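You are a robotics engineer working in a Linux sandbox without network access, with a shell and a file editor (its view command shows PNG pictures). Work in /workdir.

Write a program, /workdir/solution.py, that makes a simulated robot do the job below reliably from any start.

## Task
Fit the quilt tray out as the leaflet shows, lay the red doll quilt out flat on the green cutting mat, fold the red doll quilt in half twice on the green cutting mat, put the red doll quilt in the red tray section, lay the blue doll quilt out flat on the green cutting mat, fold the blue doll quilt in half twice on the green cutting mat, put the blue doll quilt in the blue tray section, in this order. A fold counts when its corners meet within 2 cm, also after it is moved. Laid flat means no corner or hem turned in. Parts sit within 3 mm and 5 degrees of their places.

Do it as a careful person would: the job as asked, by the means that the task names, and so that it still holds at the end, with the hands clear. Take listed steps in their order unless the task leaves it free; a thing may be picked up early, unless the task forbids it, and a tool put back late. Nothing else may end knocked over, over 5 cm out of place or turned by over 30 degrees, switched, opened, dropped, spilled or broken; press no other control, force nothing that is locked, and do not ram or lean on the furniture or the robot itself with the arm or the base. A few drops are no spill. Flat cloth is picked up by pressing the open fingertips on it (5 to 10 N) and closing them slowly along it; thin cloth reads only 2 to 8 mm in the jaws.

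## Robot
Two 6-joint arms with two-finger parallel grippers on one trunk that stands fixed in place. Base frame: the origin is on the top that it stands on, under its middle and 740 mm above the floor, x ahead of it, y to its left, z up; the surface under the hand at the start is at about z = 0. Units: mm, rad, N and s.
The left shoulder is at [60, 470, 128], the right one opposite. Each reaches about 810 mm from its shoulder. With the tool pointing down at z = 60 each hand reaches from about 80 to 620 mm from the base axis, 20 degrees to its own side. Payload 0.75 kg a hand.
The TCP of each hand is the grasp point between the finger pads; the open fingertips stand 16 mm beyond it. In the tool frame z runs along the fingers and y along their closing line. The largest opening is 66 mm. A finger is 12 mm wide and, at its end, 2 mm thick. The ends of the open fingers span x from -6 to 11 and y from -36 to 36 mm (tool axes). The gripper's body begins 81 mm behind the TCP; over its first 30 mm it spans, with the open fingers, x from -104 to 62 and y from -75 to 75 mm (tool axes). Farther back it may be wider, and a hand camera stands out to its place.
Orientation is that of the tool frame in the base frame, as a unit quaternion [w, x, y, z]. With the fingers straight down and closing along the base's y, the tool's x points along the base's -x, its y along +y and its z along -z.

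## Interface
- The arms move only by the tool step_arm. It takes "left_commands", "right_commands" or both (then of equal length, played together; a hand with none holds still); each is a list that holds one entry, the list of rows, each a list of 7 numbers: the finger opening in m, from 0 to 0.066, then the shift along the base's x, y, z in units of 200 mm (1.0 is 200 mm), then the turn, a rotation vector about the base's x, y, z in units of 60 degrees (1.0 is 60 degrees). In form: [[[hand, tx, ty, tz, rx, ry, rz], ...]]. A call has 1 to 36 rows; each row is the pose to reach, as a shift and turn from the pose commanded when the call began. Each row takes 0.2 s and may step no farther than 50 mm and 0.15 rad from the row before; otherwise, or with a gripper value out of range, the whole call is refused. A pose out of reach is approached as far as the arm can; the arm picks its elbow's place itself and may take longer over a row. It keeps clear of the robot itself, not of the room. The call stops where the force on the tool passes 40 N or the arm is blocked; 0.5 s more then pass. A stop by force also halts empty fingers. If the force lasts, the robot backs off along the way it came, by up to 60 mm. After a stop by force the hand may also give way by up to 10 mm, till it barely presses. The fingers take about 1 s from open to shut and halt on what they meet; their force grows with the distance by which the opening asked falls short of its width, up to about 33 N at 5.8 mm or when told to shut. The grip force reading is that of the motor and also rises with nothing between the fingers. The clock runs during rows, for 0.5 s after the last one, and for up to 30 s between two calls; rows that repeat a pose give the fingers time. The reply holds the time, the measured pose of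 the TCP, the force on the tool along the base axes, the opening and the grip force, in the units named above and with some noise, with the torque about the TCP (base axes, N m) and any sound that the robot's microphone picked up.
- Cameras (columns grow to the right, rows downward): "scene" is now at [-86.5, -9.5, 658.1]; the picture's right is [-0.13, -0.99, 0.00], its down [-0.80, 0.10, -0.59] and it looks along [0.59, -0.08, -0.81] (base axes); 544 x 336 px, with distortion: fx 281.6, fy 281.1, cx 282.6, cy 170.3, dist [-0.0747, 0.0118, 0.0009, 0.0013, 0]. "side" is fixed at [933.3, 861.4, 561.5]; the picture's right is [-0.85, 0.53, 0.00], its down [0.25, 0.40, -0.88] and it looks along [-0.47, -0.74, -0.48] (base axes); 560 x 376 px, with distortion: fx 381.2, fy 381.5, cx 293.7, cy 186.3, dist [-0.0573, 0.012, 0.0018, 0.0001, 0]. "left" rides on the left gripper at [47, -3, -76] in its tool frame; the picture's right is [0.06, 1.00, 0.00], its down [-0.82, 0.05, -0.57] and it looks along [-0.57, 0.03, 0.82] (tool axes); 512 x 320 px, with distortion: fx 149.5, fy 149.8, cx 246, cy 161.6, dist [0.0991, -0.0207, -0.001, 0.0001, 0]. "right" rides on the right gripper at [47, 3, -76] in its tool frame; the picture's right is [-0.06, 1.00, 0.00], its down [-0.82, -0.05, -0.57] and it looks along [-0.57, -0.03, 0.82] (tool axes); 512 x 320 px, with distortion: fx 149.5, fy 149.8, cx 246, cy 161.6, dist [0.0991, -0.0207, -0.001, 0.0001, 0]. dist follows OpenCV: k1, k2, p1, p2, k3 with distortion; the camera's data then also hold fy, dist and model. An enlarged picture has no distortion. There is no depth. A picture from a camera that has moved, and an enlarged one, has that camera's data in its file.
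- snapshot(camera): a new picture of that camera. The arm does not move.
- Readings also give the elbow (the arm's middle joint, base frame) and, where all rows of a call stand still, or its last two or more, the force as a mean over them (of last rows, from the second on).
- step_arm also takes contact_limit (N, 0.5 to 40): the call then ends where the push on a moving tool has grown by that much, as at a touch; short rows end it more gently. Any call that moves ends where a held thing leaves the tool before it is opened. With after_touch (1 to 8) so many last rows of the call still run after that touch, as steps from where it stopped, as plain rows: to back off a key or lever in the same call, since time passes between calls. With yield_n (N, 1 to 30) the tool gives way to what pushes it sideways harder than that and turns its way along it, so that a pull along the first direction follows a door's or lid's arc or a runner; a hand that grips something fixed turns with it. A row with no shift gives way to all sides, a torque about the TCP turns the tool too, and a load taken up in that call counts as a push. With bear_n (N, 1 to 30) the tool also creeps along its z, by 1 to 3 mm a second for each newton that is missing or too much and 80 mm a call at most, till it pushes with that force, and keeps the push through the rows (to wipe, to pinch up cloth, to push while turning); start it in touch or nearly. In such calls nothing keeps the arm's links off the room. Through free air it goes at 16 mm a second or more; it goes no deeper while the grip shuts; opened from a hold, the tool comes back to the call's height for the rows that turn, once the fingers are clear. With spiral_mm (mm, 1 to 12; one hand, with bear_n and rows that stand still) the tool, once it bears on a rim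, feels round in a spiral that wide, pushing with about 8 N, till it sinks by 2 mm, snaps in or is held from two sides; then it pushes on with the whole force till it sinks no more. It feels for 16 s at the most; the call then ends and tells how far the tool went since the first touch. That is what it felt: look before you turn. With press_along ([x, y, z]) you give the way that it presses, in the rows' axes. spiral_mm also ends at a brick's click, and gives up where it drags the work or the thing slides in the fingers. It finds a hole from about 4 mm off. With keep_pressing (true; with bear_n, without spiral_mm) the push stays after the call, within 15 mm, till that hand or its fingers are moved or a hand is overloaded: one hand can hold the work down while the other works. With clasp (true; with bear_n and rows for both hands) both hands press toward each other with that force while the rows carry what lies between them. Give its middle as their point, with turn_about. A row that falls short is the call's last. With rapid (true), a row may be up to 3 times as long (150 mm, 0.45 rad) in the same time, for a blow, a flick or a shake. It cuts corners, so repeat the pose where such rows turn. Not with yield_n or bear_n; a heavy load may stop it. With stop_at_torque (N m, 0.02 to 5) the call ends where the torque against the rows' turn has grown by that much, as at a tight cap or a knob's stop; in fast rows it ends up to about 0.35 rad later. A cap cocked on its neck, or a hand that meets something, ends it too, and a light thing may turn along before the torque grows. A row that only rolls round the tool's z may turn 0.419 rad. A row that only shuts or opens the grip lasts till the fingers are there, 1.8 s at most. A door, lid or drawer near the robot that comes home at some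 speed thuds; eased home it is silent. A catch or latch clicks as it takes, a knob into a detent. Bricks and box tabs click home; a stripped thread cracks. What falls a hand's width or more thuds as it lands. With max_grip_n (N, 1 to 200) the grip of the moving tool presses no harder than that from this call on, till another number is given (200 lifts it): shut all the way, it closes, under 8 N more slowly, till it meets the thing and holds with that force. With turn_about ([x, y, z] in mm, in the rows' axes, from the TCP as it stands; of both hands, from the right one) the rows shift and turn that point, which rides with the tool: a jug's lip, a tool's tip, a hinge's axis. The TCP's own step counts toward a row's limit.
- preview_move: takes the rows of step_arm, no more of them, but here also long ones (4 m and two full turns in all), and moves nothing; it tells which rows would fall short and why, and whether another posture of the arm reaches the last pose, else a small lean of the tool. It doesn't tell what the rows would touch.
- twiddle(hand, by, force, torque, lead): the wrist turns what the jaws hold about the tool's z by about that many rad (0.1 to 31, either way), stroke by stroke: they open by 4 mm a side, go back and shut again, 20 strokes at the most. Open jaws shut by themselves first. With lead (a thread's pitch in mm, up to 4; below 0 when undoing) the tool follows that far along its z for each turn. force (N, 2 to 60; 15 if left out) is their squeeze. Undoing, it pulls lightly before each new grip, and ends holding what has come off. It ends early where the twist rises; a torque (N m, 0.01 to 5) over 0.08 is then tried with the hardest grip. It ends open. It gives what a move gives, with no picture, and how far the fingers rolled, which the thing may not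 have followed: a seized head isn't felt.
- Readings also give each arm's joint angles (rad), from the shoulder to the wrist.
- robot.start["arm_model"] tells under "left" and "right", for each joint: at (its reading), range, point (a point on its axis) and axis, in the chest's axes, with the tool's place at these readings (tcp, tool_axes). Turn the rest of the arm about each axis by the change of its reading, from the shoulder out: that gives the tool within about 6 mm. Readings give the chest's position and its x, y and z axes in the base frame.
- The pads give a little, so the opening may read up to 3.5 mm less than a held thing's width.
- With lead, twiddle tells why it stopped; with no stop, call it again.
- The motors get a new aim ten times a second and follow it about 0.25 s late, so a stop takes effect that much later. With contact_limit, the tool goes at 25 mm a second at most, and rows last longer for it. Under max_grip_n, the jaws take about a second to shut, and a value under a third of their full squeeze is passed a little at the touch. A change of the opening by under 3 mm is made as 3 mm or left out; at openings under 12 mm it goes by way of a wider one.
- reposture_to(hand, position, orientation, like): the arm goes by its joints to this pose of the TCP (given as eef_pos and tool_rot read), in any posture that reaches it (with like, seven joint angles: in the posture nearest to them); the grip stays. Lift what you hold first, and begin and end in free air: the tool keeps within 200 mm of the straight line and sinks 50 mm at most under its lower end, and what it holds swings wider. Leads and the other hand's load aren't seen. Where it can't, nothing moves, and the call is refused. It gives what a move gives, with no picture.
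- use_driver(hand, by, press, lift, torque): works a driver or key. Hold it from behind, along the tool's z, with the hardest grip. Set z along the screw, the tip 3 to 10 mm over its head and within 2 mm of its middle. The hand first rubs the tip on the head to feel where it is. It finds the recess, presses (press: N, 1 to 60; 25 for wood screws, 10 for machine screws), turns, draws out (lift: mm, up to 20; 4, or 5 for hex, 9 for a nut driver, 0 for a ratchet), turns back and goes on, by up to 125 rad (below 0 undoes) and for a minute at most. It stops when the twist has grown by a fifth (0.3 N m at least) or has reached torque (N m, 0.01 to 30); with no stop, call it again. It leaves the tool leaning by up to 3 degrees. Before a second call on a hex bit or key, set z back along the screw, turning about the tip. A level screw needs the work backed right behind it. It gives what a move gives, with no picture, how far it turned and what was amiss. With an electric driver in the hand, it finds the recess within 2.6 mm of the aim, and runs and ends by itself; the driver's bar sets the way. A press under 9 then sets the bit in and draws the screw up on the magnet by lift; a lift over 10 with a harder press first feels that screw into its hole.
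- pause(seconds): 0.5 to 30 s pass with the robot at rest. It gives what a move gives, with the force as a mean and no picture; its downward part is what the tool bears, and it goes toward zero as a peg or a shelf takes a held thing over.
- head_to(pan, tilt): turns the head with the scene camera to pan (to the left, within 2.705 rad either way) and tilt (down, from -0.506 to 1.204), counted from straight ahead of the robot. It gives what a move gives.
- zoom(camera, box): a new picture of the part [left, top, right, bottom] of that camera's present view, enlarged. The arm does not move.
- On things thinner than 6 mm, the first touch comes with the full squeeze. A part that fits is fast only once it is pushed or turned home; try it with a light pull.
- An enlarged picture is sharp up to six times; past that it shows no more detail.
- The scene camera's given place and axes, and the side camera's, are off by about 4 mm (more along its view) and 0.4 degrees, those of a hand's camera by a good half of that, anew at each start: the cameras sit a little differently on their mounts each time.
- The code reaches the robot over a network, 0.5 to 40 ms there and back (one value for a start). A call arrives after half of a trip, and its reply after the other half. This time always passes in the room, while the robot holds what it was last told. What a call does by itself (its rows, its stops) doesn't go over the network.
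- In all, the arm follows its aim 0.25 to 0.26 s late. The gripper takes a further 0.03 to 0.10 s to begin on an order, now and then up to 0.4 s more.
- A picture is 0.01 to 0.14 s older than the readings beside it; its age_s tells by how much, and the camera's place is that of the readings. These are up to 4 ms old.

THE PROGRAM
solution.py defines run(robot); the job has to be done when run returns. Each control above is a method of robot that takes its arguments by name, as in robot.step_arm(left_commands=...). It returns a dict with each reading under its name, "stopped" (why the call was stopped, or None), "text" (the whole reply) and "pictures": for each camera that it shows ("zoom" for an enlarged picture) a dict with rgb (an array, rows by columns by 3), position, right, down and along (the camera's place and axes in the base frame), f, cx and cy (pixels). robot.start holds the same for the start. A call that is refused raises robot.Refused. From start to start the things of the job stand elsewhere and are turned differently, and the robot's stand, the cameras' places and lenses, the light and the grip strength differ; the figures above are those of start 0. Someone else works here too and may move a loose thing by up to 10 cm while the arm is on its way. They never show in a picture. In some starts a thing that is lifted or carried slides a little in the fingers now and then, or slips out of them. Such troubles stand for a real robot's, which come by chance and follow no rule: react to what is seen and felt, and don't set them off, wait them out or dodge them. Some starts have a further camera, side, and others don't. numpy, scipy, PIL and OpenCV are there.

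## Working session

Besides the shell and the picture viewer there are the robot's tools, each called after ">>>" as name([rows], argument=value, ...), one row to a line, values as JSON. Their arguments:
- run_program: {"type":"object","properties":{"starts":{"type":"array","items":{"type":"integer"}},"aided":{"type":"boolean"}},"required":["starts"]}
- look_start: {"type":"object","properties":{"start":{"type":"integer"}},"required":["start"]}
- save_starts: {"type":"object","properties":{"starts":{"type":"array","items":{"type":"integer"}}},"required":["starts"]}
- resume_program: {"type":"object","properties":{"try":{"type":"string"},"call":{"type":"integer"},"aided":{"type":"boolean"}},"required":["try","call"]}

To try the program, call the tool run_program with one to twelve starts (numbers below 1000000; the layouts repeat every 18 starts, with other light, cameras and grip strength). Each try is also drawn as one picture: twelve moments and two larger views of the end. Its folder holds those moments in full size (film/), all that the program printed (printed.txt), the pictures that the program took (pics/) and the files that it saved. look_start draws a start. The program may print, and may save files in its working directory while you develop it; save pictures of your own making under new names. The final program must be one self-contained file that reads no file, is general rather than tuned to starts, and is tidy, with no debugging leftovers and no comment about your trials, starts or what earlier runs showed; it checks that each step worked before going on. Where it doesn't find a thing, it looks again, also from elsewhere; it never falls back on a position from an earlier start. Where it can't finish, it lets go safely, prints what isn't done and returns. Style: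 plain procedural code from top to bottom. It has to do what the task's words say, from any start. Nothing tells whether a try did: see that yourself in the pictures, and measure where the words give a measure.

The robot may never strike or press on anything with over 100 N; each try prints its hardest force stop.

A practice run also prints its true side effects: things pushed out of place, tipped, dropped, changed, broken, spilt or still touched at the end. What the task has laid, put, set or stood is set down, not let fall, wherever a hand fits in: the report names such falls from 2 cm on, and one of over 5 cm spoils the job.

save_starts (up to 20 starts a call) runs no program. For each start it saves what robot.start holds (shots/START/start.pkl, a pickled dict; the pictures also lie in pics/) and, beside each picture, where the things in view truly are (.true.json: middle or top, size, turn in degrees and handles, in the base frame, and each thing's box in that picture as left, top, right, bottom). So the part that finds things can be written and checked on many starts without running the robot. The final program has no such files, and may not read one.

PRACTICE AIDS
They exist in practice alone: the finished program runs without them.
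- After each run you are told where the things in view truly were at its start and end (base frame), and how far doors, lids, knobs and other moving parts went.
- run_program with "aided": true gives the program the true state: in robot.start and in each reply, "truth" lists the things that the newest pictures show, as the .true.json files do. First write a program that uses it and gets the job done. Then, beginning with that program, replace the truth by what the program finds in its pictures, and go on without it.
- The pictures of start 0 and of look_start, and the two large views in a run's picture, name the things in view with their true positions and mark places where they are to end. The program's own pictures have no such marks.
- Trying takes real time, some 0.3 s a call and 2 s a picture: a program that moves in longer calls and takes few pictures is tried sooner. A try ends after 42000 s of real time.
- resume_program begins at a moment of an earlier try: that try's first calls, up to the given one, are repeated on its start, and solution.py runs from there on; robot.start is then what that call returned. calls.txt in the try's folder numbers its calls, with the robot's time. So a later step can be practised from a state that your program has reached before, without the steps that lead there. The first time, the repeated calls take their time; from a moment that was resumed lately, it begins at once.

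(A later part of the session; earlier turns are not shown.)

```bash
cd /workdir && cat src/30_shapes.py src/40_fit.py
```

```text
# ---------------------------------------------------------------- finding the rigid things
# A thing's frame is a 4 x 4 matrix with its origin under its middle and its first axis along it.

def frame_of(place, axes):
    frame = np.eye(4)
    frame[:3, :3], frame[:3, 3] = axes, place
    return frame


def upright(place, yaw):
    return frame_of(place, spin(yaw * UP))


def placed(frame, points):
    return np.asarray(points, float) @ frame[:3, :3].T + frame[:3, 3]


def twisted(frame, twist):
    """A frame shifted and turned in its own axes."""
    return frame @ frame_of(twist[:3], spin(twist[3:]))


def twist_between(before, after):
    step = np.linalg.inv(before) @ after
    return np.r_[step[:3, 3], spin_between(np.eye(3), step[:3, :3])]


def loop(points):
    return list(zip(points, points[1:] + points[:1]))


def rim(u, v, z):
    return loop([(-u, -v, z), (u, -v, z), (u, v, z), (-u, v, z)])


def prism(profile, depth):
    """The edges of a profile drawn out to both sides by a vector."""
    back, front = ([np.add(point, np.multiply(depth, side)) for point in profile] for side in (-1, 1))
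    return loop(back) + loop(front) + list(zip(back, front))


def shape_of(edges, boxes, tops, spacing):
    """A thing's points along its edges, its solid boxes and its level faces (z, box, colour, outlined)."""
    points, directions = [], []
    for start, end in np.array(edges, float):
        count = max(2, int(np.linalg.norm(end - start) / spacing))
        points += [start + (end - start) * (index + 1) / (count + 1) for index in range(count)]
        directions += [unit(end - start)] * count
    boxes = np.array(boxes, float).reshape(-1, 3, 2)
    return {"points": np.array(points), "directions": np.array(directions), "boxes": boxes, "tops": tops,
            "radius": float(np.hypot(*abs(boxes[:, :2]).max((0, 2))))}


def tray_shape():
    edges = rim(203, 106, 50) + rim(195, 98, 50) + rim(195, 98, FLOOR) + [((0, -92, FLOOR), (0, 92, FLOOR))] * 2
    walls = [(-203, 203, 98, 106, 0, 50), (-203, 203, -106, -98, 0, 50), (195, 203, -106, 106, 0, 50),
             (-203, -195, -106, 106, 0, 50), (-203, 203, -106, 106, 0, FLOOR)]
    tops = [(50, (-203, 203, -106, 106), None, True), (50, (-195, 195, -98, 98), None, True),
            (FLOOR, (-150, 0, -65, 65), "red", False), (FLOOR, (0, 150, -65, 65), "blue", False)]
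    return shape_of(edges, walls, tops, 5.0)


def divider_shape():
    teeth = [(-97, -81), (-39, -21), (21, 39), (81, 97)]
    crest = [point for low, high in teeth
             for point in ((low, 0, NOTCH), (low, 0, 56), (high, 0, 56), (high, 0, NOTCH))]
    boxes = [(-97, 97, -6, 6, 0, NOTCH)] + [(low, high, -6, 6, 0, 56) for low, high in teeth]
    tops = [(56, (low, high, -6, 6), "pale", True) for low, high in teeth]
    tops += [(NOTCH, (middle - 14, middle + 14, -6, 6), "pale", False) for middle in (-60, 0, 60)]
    return shape_of(prism([(-97, 0, 0), *crest[1:-1], (97, 0, 0)], (0, 6, 0)), boxes, tops, 2.5)


def block_shape(colour):
    profile = [(0, v, z) for v, z in ((-16, 0), (-7, 0), (-7, GROOVE), (7, GROOVE), (7, 0),
                                      (16, 0), (16, 32), (-16, 32))]
    boxes = [(-20, 20, -16, 16, GROOVE, 32), (-20, 20, 7, 16, 0, 32), (-20, 20, -16, -7, 0, 32)]
    return shape_of(prism(profile, (20, 0, 0)), boxes, [(32, (-20, 20, -16, 16), colour, True)], 1.5)


def likeness(camera, rgb, colour):
    """How well pixels match a colour, from 0 to 1; the mat serves as the white balance."""
    middle, spread = COLOURS[colour]
    return np.exp(-0.5 * (((tones(rgb) - camera["mat colour"] - middle) / spread) ** 2).sum(-1))


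def box_means(image, box, half, reach):
    """An image's mean over a box (in cells from its middle), for all shifts up to a reach."""
    sums, size = cv2.integral(image.astype(np.float32)), 2 * reach + 1
    top, bottom, left, right = np.round(box).astype(int) + half - reach + [0, 1, 0, 1]
    total = sum(sign * sums[row:row + size, column:column + size]
                for sign, row, column in ((1, bottom, right), (-1, top, right), (-1, bottom, left), (1, top, left)))
    return total / ((bottom - top) * (right - left))


def search(camera, shape, middle, reach, yaws, cell=1.5, allowed=None):
    """The score and frame of the best upright match of a thing's level faces round a place."""
    reach = int(reach / cell)
    half = reach + int(shape["radius"] / cell) + 3
    cells = np.stack(np.mgrid[-half:half + 1, -half:half + 1], -1) * cell
    shifts = cells[half - reach:half + reach + 1, half - reach:half + reach + 1]
    smooth = cv2.GaussianBlur(np.ascontiguousarray(camera["rgb"]), (0, 0), 0.8)
    best = (0.0, None)
    for yaw in yaws:
        frame, patches, outline, colour = upright(middle, yaw), {}, [], []
        for z, box, name, outlined in shape["tops"]:
            if z not in patches:
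                pixels = project(camera, placed(frame, at_height(cells, z))).astype(np.float32)
                patch = cv2.remap(smooth, pixels[..., 0], pixels[..., 1], cv2.INTER_LINEAR).astype(np.float32)
                slopes = [np.tanh(np.linalg.norm(slope, axis=-1) / 30) for slope in np.gradient(patch, axis=(0, 1))]
                patches[z] = {None: patch, "slopes": slopes}
            layers = patches[z]
            u0, u1, v0, v1 = np.array(box) / cell
            if outlined:
                outline += [box_means(layers["slopes"][0], (u, u, v0, v1), half, reach) for u in (u0, u1)]
                outline += [box_means(layers["slopes"][1], (u0, u1, v, v), half, reach) for v in (v0, v1)]
            if name:
                if name not in layers:
                    layers[name] = likeness(camera, layers[None], name)
                colour.append(box_means(layers[name], (u0 + 1, u1 - 1, v0 + 1, v1 - 1), half, reach))
        score = np.sqrt(np.clip(outline, 0, 1)).mean(0) ** 2 * np.mean(colour, 0)
        places = placed(frame, at_height(shifts, 0.0))
        if allowed:
            score = score * allowed(places)
        index = np.unravel_index(np.argmax(score), score.shape)
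        if score[index] > best[0]:
            best = (float(score[index]), upright(places[index], yaw))
    return best


def hidden(eye, points, shape, frame):
    """Which points a thing hides from an eye."""
    inverse = np.linalg.inv(frame)
    start = placed(inverse, points)
    way = placed(inverse, eye) - start
    limits = (shape["boxes"] + [0.3, -0.3] - start[:, None, :, None]) / (way[:, None, :, None] + 1e-9)
    enter, leave = limits.min(3).max(2), limits.max(3).min(2)
    return ((enter < leave) & (leave > 0) & (enter < 1)).any(1)


def edge_images(camera):
    """A picture's colour slopes, and where it doesn't show the dark robot."""
    if "slopes" not in camera:
        smooth = cv2.GaussianBlur(camera["rgb"].astype(np.float32), (0, 0), 1.0)
        camera["slopes"] = np.gradient(smooth, axis=(0, 1))[::-1]
        bright, chroma = smooth.max(2), np.ptp(smooth, axis=2)
        robot = ndimage.binary_opening((bright < 100) & (chroma < 28), iterations=2)
        camera["clear"] = ndimage.binary_erosion(~robot, iterations=5).astype(np.float32)
    return camera["slopes"], camera["clear"]


def sample(image, pixels):
    pixels = pixels.astype(np.float32)
    return cv2.remap(image, pixels[..., 0], pixels[..., 1], cv2.INTER_LINEAR)


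def edge_offsets(camera, shape, frame, others, reach):
    """For a thing's visible edge points: the distance to the edge in the picture, its
    strength, how that distance changes with the frame, and the size of a pixel there."""
    (slope_u, slope_v), clear = edge_images(camera)
    points = placed(frame, shape["points"])
    pixels = project(camera, points)
    depth = (points - camera["position"]) @ camera["along"]
    seen = (depth > 20) & (sample(clear, pixels[None])[0] > 0.9)
    for thing in ((shape, frame), *(other for other in others if other[0] is not shape)):
        seen &= ~hidden(camera["position"], points, *thing)
    if seen.sum() < 5:
        return np.zeros(0), np.zeros(0), np.zeros((0, 6)), np.zeros(0)
    own, pixels, size = shape["points"][seen], pixels[seen], depth[seen] / camera["f"]
    tangent = project(camera, placed(frame, own + shape["directions"][seen])) - pixels
    normal = tangent[:, ::-1] * [-1, 1] / np.linalg.norm(tangent, axis=1, keepdims=True).clip(1e-6)
    steps = np.linspace(-1, 1, 31) * np.clip(reach / size, 2.5, 30)[:, None]
    probes = pixels[:, None] + steps[..., None] * normal[:, None]
    across = sample(slope_u, probes) * normal[:, None, :1] + sample(slope_v, probes) * normal[:, None, 1:]
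    strength = np.linalg.norm(across, axis=2) * (sample(clear, probes) > 0.9)
    peak = (strength[:, 1:-1] >= strength[:, :-2]) & (strength[:, 1:-1] >= strength[:, 2:])
    choice = np.argmax(peak * np.sqrt(strength[:, 1:-1]) * np.exp(-np.linspace(-1, 1, 29) ** 2), 1)
    index = np.arange(len(own))
    change = np.stack([((project(camera, placed(twisted(frame, nudge), own)) - pixels) * normal).sum(1) / 1e-4
                       for nudge in np.eye(6) * 1e-4], 1)
    return steps[index, choice + 1], strength[index, choice + 1] * peak[index, choice], change, size


def fit_edges(camera, shape, frame, doubt, others=(), reach=4.0):
    """Refines a thing's frame by its edges; also gives the share of them that were found.

    doubt tells how far the frame may be off along and about its own axes.
    """
    first, prior = frame, np.diag(np.asarray(doubt, float) ** -2)
    for part in (1, 1, 0.7, 0.5, 0.35, 0.25, 0.25):
        off, strength, change, size = edge_offsets(camera, shape, frame, others, reach * part)
        if len(off) < 15:
            return first, 0.0
        width = np.maximum(0.4 * reach * part / size, 0.8)
        trust = strength ** 2 / (strength ** 2 + 10.0 ** 2)
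        weight = 0.3 * trust / (width ** 2 + off ** 2) / (1 + (off / width) ** 2)
        normal_matrix = change.T @ (change * weight[:, None]) + prior
        frame = twisted(frame, np.linalg.solve(
            normal_matrix, change.T @ (weight * off) - prior @ twist_between(first, frame)))
    return frame, float(np.mean(trust * (abs(off) < np.maximum(1.2, 0.4 / size))))


def best_fit(camera, shape, frame, guesses, doubt, others=(), reach=4.0, enough=0.62):
    """The best of the fits that begin at these twists from a frame, or the first whose share is enough."""
    best = (frame, 0.0)
    for guess in guesses:
        fit = fit_edges(camera, shape, twisted(frame, np.array(guess, float)), doubt, others, reach)
        best = fit if fit[1] > best[1] else best
        if best[1] > enough:
            break
    return best


def extent(shape, frame, margin=0.0):
    """The corners of a box round a thing."""
    low, high = shape["boxes"][:, :, 0].min(0) - margin, shape["boxes"][:, :, 1].max(0) + margin
    return placed(frame, [(u, v, z) for u in (low[0], high[0]) for v in (low[1], high[1])
                          for z in (low[2] + margin, high[2])])


# ---------------------------------------------------------------- fitting out the tray

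TRAY = tray_shape()
# width: between the fingers; tips: the fingertips' height on the part; lip: the height of the edges that enter first;
# entry: how high over its seat it is lined up; rim: how high it rests if it misses; tilt: its tilt as it enters;
# short: how far beside its seat it waits while the hand's camera looks at that.
DIVIDER = {"name": "divider", "shape": divider_shape(), "width": 12, "tips": 20, "lip": 0, "entry": 58, "rim": 44,
           "tilt": 0.065, "short": 35, "yaw step": 0.04}
CEDAR = {"name": "cedar block", "shape": block_shape("cedar"), "width": 32, "tips": 9, "lip": GROOVE, "entry": 32,
         "rim": 12, "tilt": 0.24, "short": 0, "yaw step": 0.13}
LAVENDER = {**CEDAR, "name": "lavender block", "shape": block_shape("lavender")}
FITTER = "right"
CARRY_HEIGHT = 84.0
GOOD_FIT = 0.5


def yaw_of(frame):
    return bearing(frame[:, 0])


def tool_frame(hand):
    return frame_of(*true_tool(hand))


def facing_out(frame):
    """Of a part's two like ways round, the one that suits the wrist."""
    ahead = heading(outward(FITTER, frame[:3, 3]) + 0.3) @ frame[:2, 0] > 0
    return frame if ahead else twisted(frame, np.r_[0, 0, 0, np.pi * UP])


def seat_of(notch):
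    """Where the divider (notch None) or the block on a notch (its offset along the divider) belongs."""
    slots = twisted(state["tray"], np.r_[FLOOR * UP, np.pi / 2 * UP])
    return slots if notch is None else twisted(slots @ state["play"], np.r_[notch, 0, NOTCH - GROOVE, 0, 0, 0])


def fixed_things():
    return [(TRAY, state["tray"])] + [(part["shape"], seat_of(notch)) for part, notch in state["fitted"]]


def tray_view(points):
    """An enlarged scene picture, brought to agree with the hand's camera at the tray."""
    return shifted(zoom("scene", points), np.r_[state["scene shift"], 0, 0, 0], np.zeros(3))


def follow_tray(near, reach):
    """Looks for the tray round a frame and records where it is; tells whether it was found."""
    guesses = [(u, v, 0, 0, 0, 0) for u in (0, -7, 7) for v in (0, -7, 7)]
    doubt = [5, 5, 0.3, 0.001, 0.001, 0.03]
    frame, share = best_fit(tray_view(extent(TRAY, near, 25)), TRAY, near, guesses, doubt, enough=0.78)
    if share < 0.6:
        yaws = yaw_of(near) + np.linspace(-0.6, 0.6, 25)
        _, frame = search(snapshot("scene"), TRAY, at_height(near[:3, 3], 0), reach, yaws, cell=5)
        camera = tray_view(extent(TRAY, frame, 25))
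        _, frame = search(camera, TRAY, frame[:3, 3], 24, yaw_of(frame) + np.linspace(-0.06, 0.06, 7), cell=2)
        frame, share = best_fit(camera, TRAY, frame, guesses, doubt, enough=0.78)
    if share > GOOD_FIT:
        state["tray"] = upright(at_height(frame[:3, 3], 0), yaw_of(frame))
    return share > GOOD_FIT


def find_tray():
    near = state.get("tray", upright(at_height(state["mat"], 0), 0))
    for reach in (150 if "tray" in state else 480, 600):
        if follow_tray(near, reach):
            return
        park()
    raise Unfinished("the tray was not found")


def best_part(camera, part, middle, reach, yaws):
    """The nearest sound match of a part that isn't fitted yet, or None."""
    top = part["shape"]["boxes"][:, 2].max()
    tops = [placed(seat_of(notch), top * UP) for notch in (-60, 0, 60) if state["fitted"]]
    taken = [on_plane(camera["position"], np.array([point - camera["position"]]), middle[2] + top)[0] for point in tops]

    def allowed(places):
        free = np.ones(places.shape[:2], bool)
        for place in taken:
            free &= np.linalg.norm(places[..., :2] - place[:2], axis=-1) > 25
        return free

    for _ in range(2):
        score, frame = search(camera, part["shape"], middle, reach, yaws, allowed=allowed)
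        if score < 0.1:
            break
        frame, share = fit_edges(camera, part["shape"], frame, [3, 3, 4, 0.01, 0.01, 0.08], fixed_things(), 3.0)
        if share > GOOD_FIT:
            return facing_out(frame)
        taken.append(frame[:3, 3])
    return None


def find_part(part):
    """Looks for a part between the mat and the tray, then all over, then with the hand's camera."""
    between = at_height((state["mat"][:2] + state["tray"][:2, 3]) / 2, HOLDER_TOP)
    yaws = np.arange(0, np.pi, part["yaw step"])
    for reach in (200, 330):
        frame = best_part(zoom("scene", square_around(between, reach)), part, between, reach, yaws)
        if frame is not None:
            return frame
        park()
    for shift in ((-110, 0, 0), (90, 0, 0), (-110, -170, 0), (90, -170, 0)):
        spot = between + shift
        move({FITTER: reaching(FITTER, spot + (-40, 0, 150), 0.0)}, rest=1)
        frame = best_part(snapshot(FITTER), part, spot, 140, yaws)
        if frame is not None:
            return frame
    raise Unfinished(f"the {part['name']} was not found")


def grasp_pose(part, frame):
    tip = frame[:3, 3] + part["tips"] * UP
    yaw = outward(FITTER, tip) + wrap(yaw_of(frame) - outward(FITTER, tip))
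    return reaching(FITTER, tip, yaw, level=True, reach=585)


def holds(part):
    return part["width"] - 4.5 < gap(FITTER) < part["width"] + 2.5


def travel(goal, height):
    """Takes the fitting hand to a pose by way of a safe height."""
    now = where(FITTER)
    return move({FITTER: [raised(now, max(height - now[2], 0)), raised(goal, max(height - goal[2], 0)), goal]}, rest=1)


def take(part, frame):
    """Picks a part up; gives its frame in the tool's, or None where that failed."""
    shape, state["opening"][FITTER] = part["shape"], part["width"] + 18
    over = shape["boxes"][:, 2].max() - part["tips"] + 14
    travel(raised(grasp_pose(part, frame), over), CARRY_HEIGHT + 15)
    guesses = [(u, v, z, 0, 0, 0) for z in (0, -HOLDER_TOP) for u in (0, -6, 6) for v in (0, -6, 6)]
    frame, share = best_fit(zoom(FITTER, extent(shape, frame, 25)), shape, frame, guesses,
                            [4, 4, 1.5, 0.01, 0.01, 0.08], fixed_things(), 5.0)
    if share < 0.35:
        return None
    goal = grasp_pose(part, frame)
    settle({FITTER: raised(goal, over - 6)}, within=1.2, tries=2)
    if move({FITTER: goal}, step=6, rest=1):
        return None
    grip([FITTER], 0.0, rows=2)
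    if not holds(part):
        grip([FITTER], part["width"] + 18)
        return None
    held = np.linalg.inv(tool_frame(FITTER)) @ frame
    pitch = np.arctan2(held[2, 0], -held[0, 0])
    return frame_of(held[:3, 3] * [1, 0, 1], spin([0, pitch, 0]) @ FINGERS_DOWN)


def carrying(held, frame):
    """The hand's pose that puts the held part at a frame."""
    tool = frame @ np.linalg.inv(held)
    return pose_of(FITTER, tool[:3, 3], tool[:3, :3])


def seat_view(notch, in_hand):
    """Follows the tray and a divider in it; gives a scene picture of the seat, or None."""
    if not follow_tray(state["tray"], 150):
        return None
    scene = tray_view(extent(DIVIDER["shape"], seat_of(None), 30) + [[0, 0, 0], [0, 0, 40]] * 4)
    if notch is not None:
        frame, share = fit_edges(scene, DIVIDER["shape"], seat_of(None), [0.7, 0.7, 0.1, 0.02, 0.001, 0.005],
                                 fixed_things() + in_hand, 2.5)
        if share > 0.35:
            state["play"] = np.linalg.inv(seat_of(None)) @ frame
    return scene


def seat_error(notch, in_hand):
    """How far to the side the hand's camera sees a seat from where the scene camera puts it.

    The divider's seat shows by the line between the sections, unless the divider itself is over it.
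    """
    sideways, shifts = state["tray"][:3, 0], (0, -3, 3, -6, 6)
    if notch is not None:
        shape, frame, guesses = DIVIDER["shape"], seat_of(None) @ state["play"], np.outer(shifts, np.eye(6)[1])
    elif abs((where(FITTER)[:3] - seat_of(None)[:3, 3]) @ sideways) > 25:
        shape, frame, guesses = TRAY, state["tray"], np.outer(shifts, np.eye(6)[0])
    else:
        return np.zeros(3)
    seen, share = best_fit(snapshot(FITTER), shape, frame, guesses, [2, 2, 2, 0.003, 0.003, 0.005],
                           fixed_things() + in_hand, 2.5)
    return sideways * (sideways @ (seen - frame)[:3, 3]) * (share > 0.35)


def part_in_hand(part, notch, held):
    """Measures a seat and how the part over it sits in the fingers; None where that isn't seen.

    The hand's camera tells the side; the scene camera then tells the way along the seat and the height.
    """
    tool = tool_frame(FITTER)
    scene = seat_view(notch, [(part["shape"], tool @ held)])
    if scene is None:
        return None
    error = seat_error(notch, [(part["shape"], tool @ held)])
    state["scene shift"] += error
    state["tray"][:3, 3] += error
    guesses = [(u, 0, z, 0, pitch, 0) for pitch in (0, -0.1, 0.1, -0.22, 0.22, -0.35, 0.35)
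               for z in (0, -5, -10, 5) for u in (0, -5, 5)]
    frame, share = best_fit(shifted(scene, np.r_[error, 0, 0, 0], np.zeros(3)), part["shape"], tool @ held, guesses,
                            [4, 0.01, 4, 1e-4, 0.08, 1e-4], fixed_things(), 3.0)
    return np.linalg.inv(tool) @ frame if share > 0.42 else None


def entering(part, notch, held, along, aside, height, tilt):
    """The hand's pose that holds a part over its seat, with its right end lower by a share of its tilt."""
    seat = seat_of(notch)
    rightward = -np.sign(seat[1, 0])
    lip = frame_of([along * rightward, aside, height + part["lip"]], spin([0, tilt * part["tilt"] * rightward, 0]))
    return carrying(held, seat @ lip @ frame_of(-part["lip"] * UP, np.eye(3)))


def line_up(part, notch, held, aside):
    """Brings the held part exactly over its seat; gives its frame in the tool's, or None if it isn't seen there."""
    goal, far = entering(part, notch, held, -3, aside, part["entry"], 1), True
    for round_number in range(5):
        if far:
            travel(raised(goal, 6) - np.r_[part["short"] * state["tray"][:3, 0], 0, 0, 0], CARRY_HEIGHT + part["tips"])
        held = part_in_hand(part, notch, held) if holds(part) else None
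        if held is None:
            return None
        goal = entering(part, notch, held, -3, aside, part["entry"], 1)
        far = miss(FITTER, goal) > part["short"] + 18
        if round_number and miss(FITTER, goal) < 1.0:
            break
        if not far:
            settle({FITTER: goal}, within=0.6)
    return None if far else held


def push_home(part, notch, held, aside):
    """Dips one end of the held part into its seat, slides it against the side, levels it and lowers it.

    Tells whether it got down to the seat.
    """
    rim, seated = part["rim"], entering(part, notch, held, 0, aside, 0, 0)[2]
    way = [entering(part, notch, held, along, aside, height, tilt)
           for along, height, tilt in ((-3, rim, 1), (3.5, rim - 1, 1), (3.5, rim - 8, 0), (1, rim - 9, 0))]
    if not move({FITTER: way}, step=1.5, contact_limit=18):
        for _ in range(3):
            move({FITTER: raised(where(FITTER), seated - 2 - where(FITTER)[2])}, step=2.5, contact_limit=7)
            if where(FITTER)[2] < seated + 3 and holds(part):
                hold_still([FITTER], rows=3, bear_n=8)
                return True
    move({FITTER: raised(where(FITTER), seated + part["entry"] - where(FITTER)[2])}, step=4, rest=1)
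    return False


def set_down(part, held):
    """Stands the held part on the mat, where it can be taken afresh; gives its frame."""
    frame = upright(at_height(state["mat"][:2] + [-40, -95], 0), yaw_of(tool_frame(FITTER) @ held))
    goal = carrying(held, frame)
    travel(raised(goal, 18), CARRY_HEIGHT + part["tips"])
    move({FITTER: raised(goal, -2)}, step=3, contact_limit=6)
    hold_still([FITTER], rows=8, bear_n=8, press_along=DOWN)
    let_go_of(part)
    return frame


def let_go_of(part):
    grip([FITTER], part["width"] + 22)
    now = where(FITTER)
    move({FITTER: raised(now, max(CARRY_HEIGHT + 20 - now[2], 0))}, step=15, rest=1)


def part_at_seat(part, notch):
    """The frame of a part that is at or near its seat, or None; and whether it sits right."""
    scene, seat = seat_view(notch, []), seat_of(notch)
    if scene is None:
        return None, False
    guesses = [(along, 0, lift, 0, pitch, 0)
               for along, lift, pitch in ((0, 0, 0), (0, 5, 0), (0, 10, 0), (4, 6, -0.28), (-4, 6, 0.28))]
    frame, share = best_fit(scene, part["shape"], seat, guesses, [3, 0.7, 3, 0.02, 0.05, 0.02], fixed_things(), 3.0)
    off = twist_between(seat, frame)
    sits = abs(off[:3]).max() < 3.3 and np.linalg.norm(off[3:]) < 0.08
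    return (frame, sits) if share > 0.35 else (None, False)


def insert(part, notch, held):
    """Brings the held part into its seat, else sets it down; gives its frame where it was set down."""
    for aside in (0, 1.2, -1.2):
        measured = line_up(part, notch, held, aside)
        if measured is None:
            break
        held = measured
        if push_home(part, notch, held, aside):
            return None
    return set_down(part, held) if holds(part) else None


def fit_part(part, notch):
    frame = None
    for _ in range(6):
        held = take(part, find_part(part) if frame is None else frame)
        if held is None:
            frame = None
            park()
            continue
        frame = insert(part, notch, held)
        if frame is None:
            let_go_of(part)
            frame, sits = part_at_seat(part, notch)
            if sits:
                state["fitted"].append((part, notch))
                return
    raise Unfinished(f"the {part['name']} could not be fitted")


def fit_out_tray():
    state["fitted"], state["play"], state["scene shift"] = [], np.eye(4), np.zeros(3)
    find_tray()
    for part, notch in ((DIVIDER, None), (CEDAR, 60.0), (CEDAR, -60.0), (LAVENDER, 0.0)):
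        fit_part(part, notch)
    park()
```

```bash
cd /workdir; ls runs | tail -40 | tr '\n' ' '
```

```text
053_start44 053_start45 053_start46 054_start2 055_start33 055_start34 055_start35 055_start36 055_start37 055_start38 055_start39 055_start40 055_start41 055_start42 055_start43 055_start44 056_start47 056_start48 056_start49 056_start50 056_start51 056_start52 056_start53 056_start54 056_start55 056_start56 056_start57 056_start58 057_start48 057_start49 057_start51 057_start52 057_start54 057_start57 057_start59 057_start60 057_start61 057_start62 057_start63 057_start64 
```

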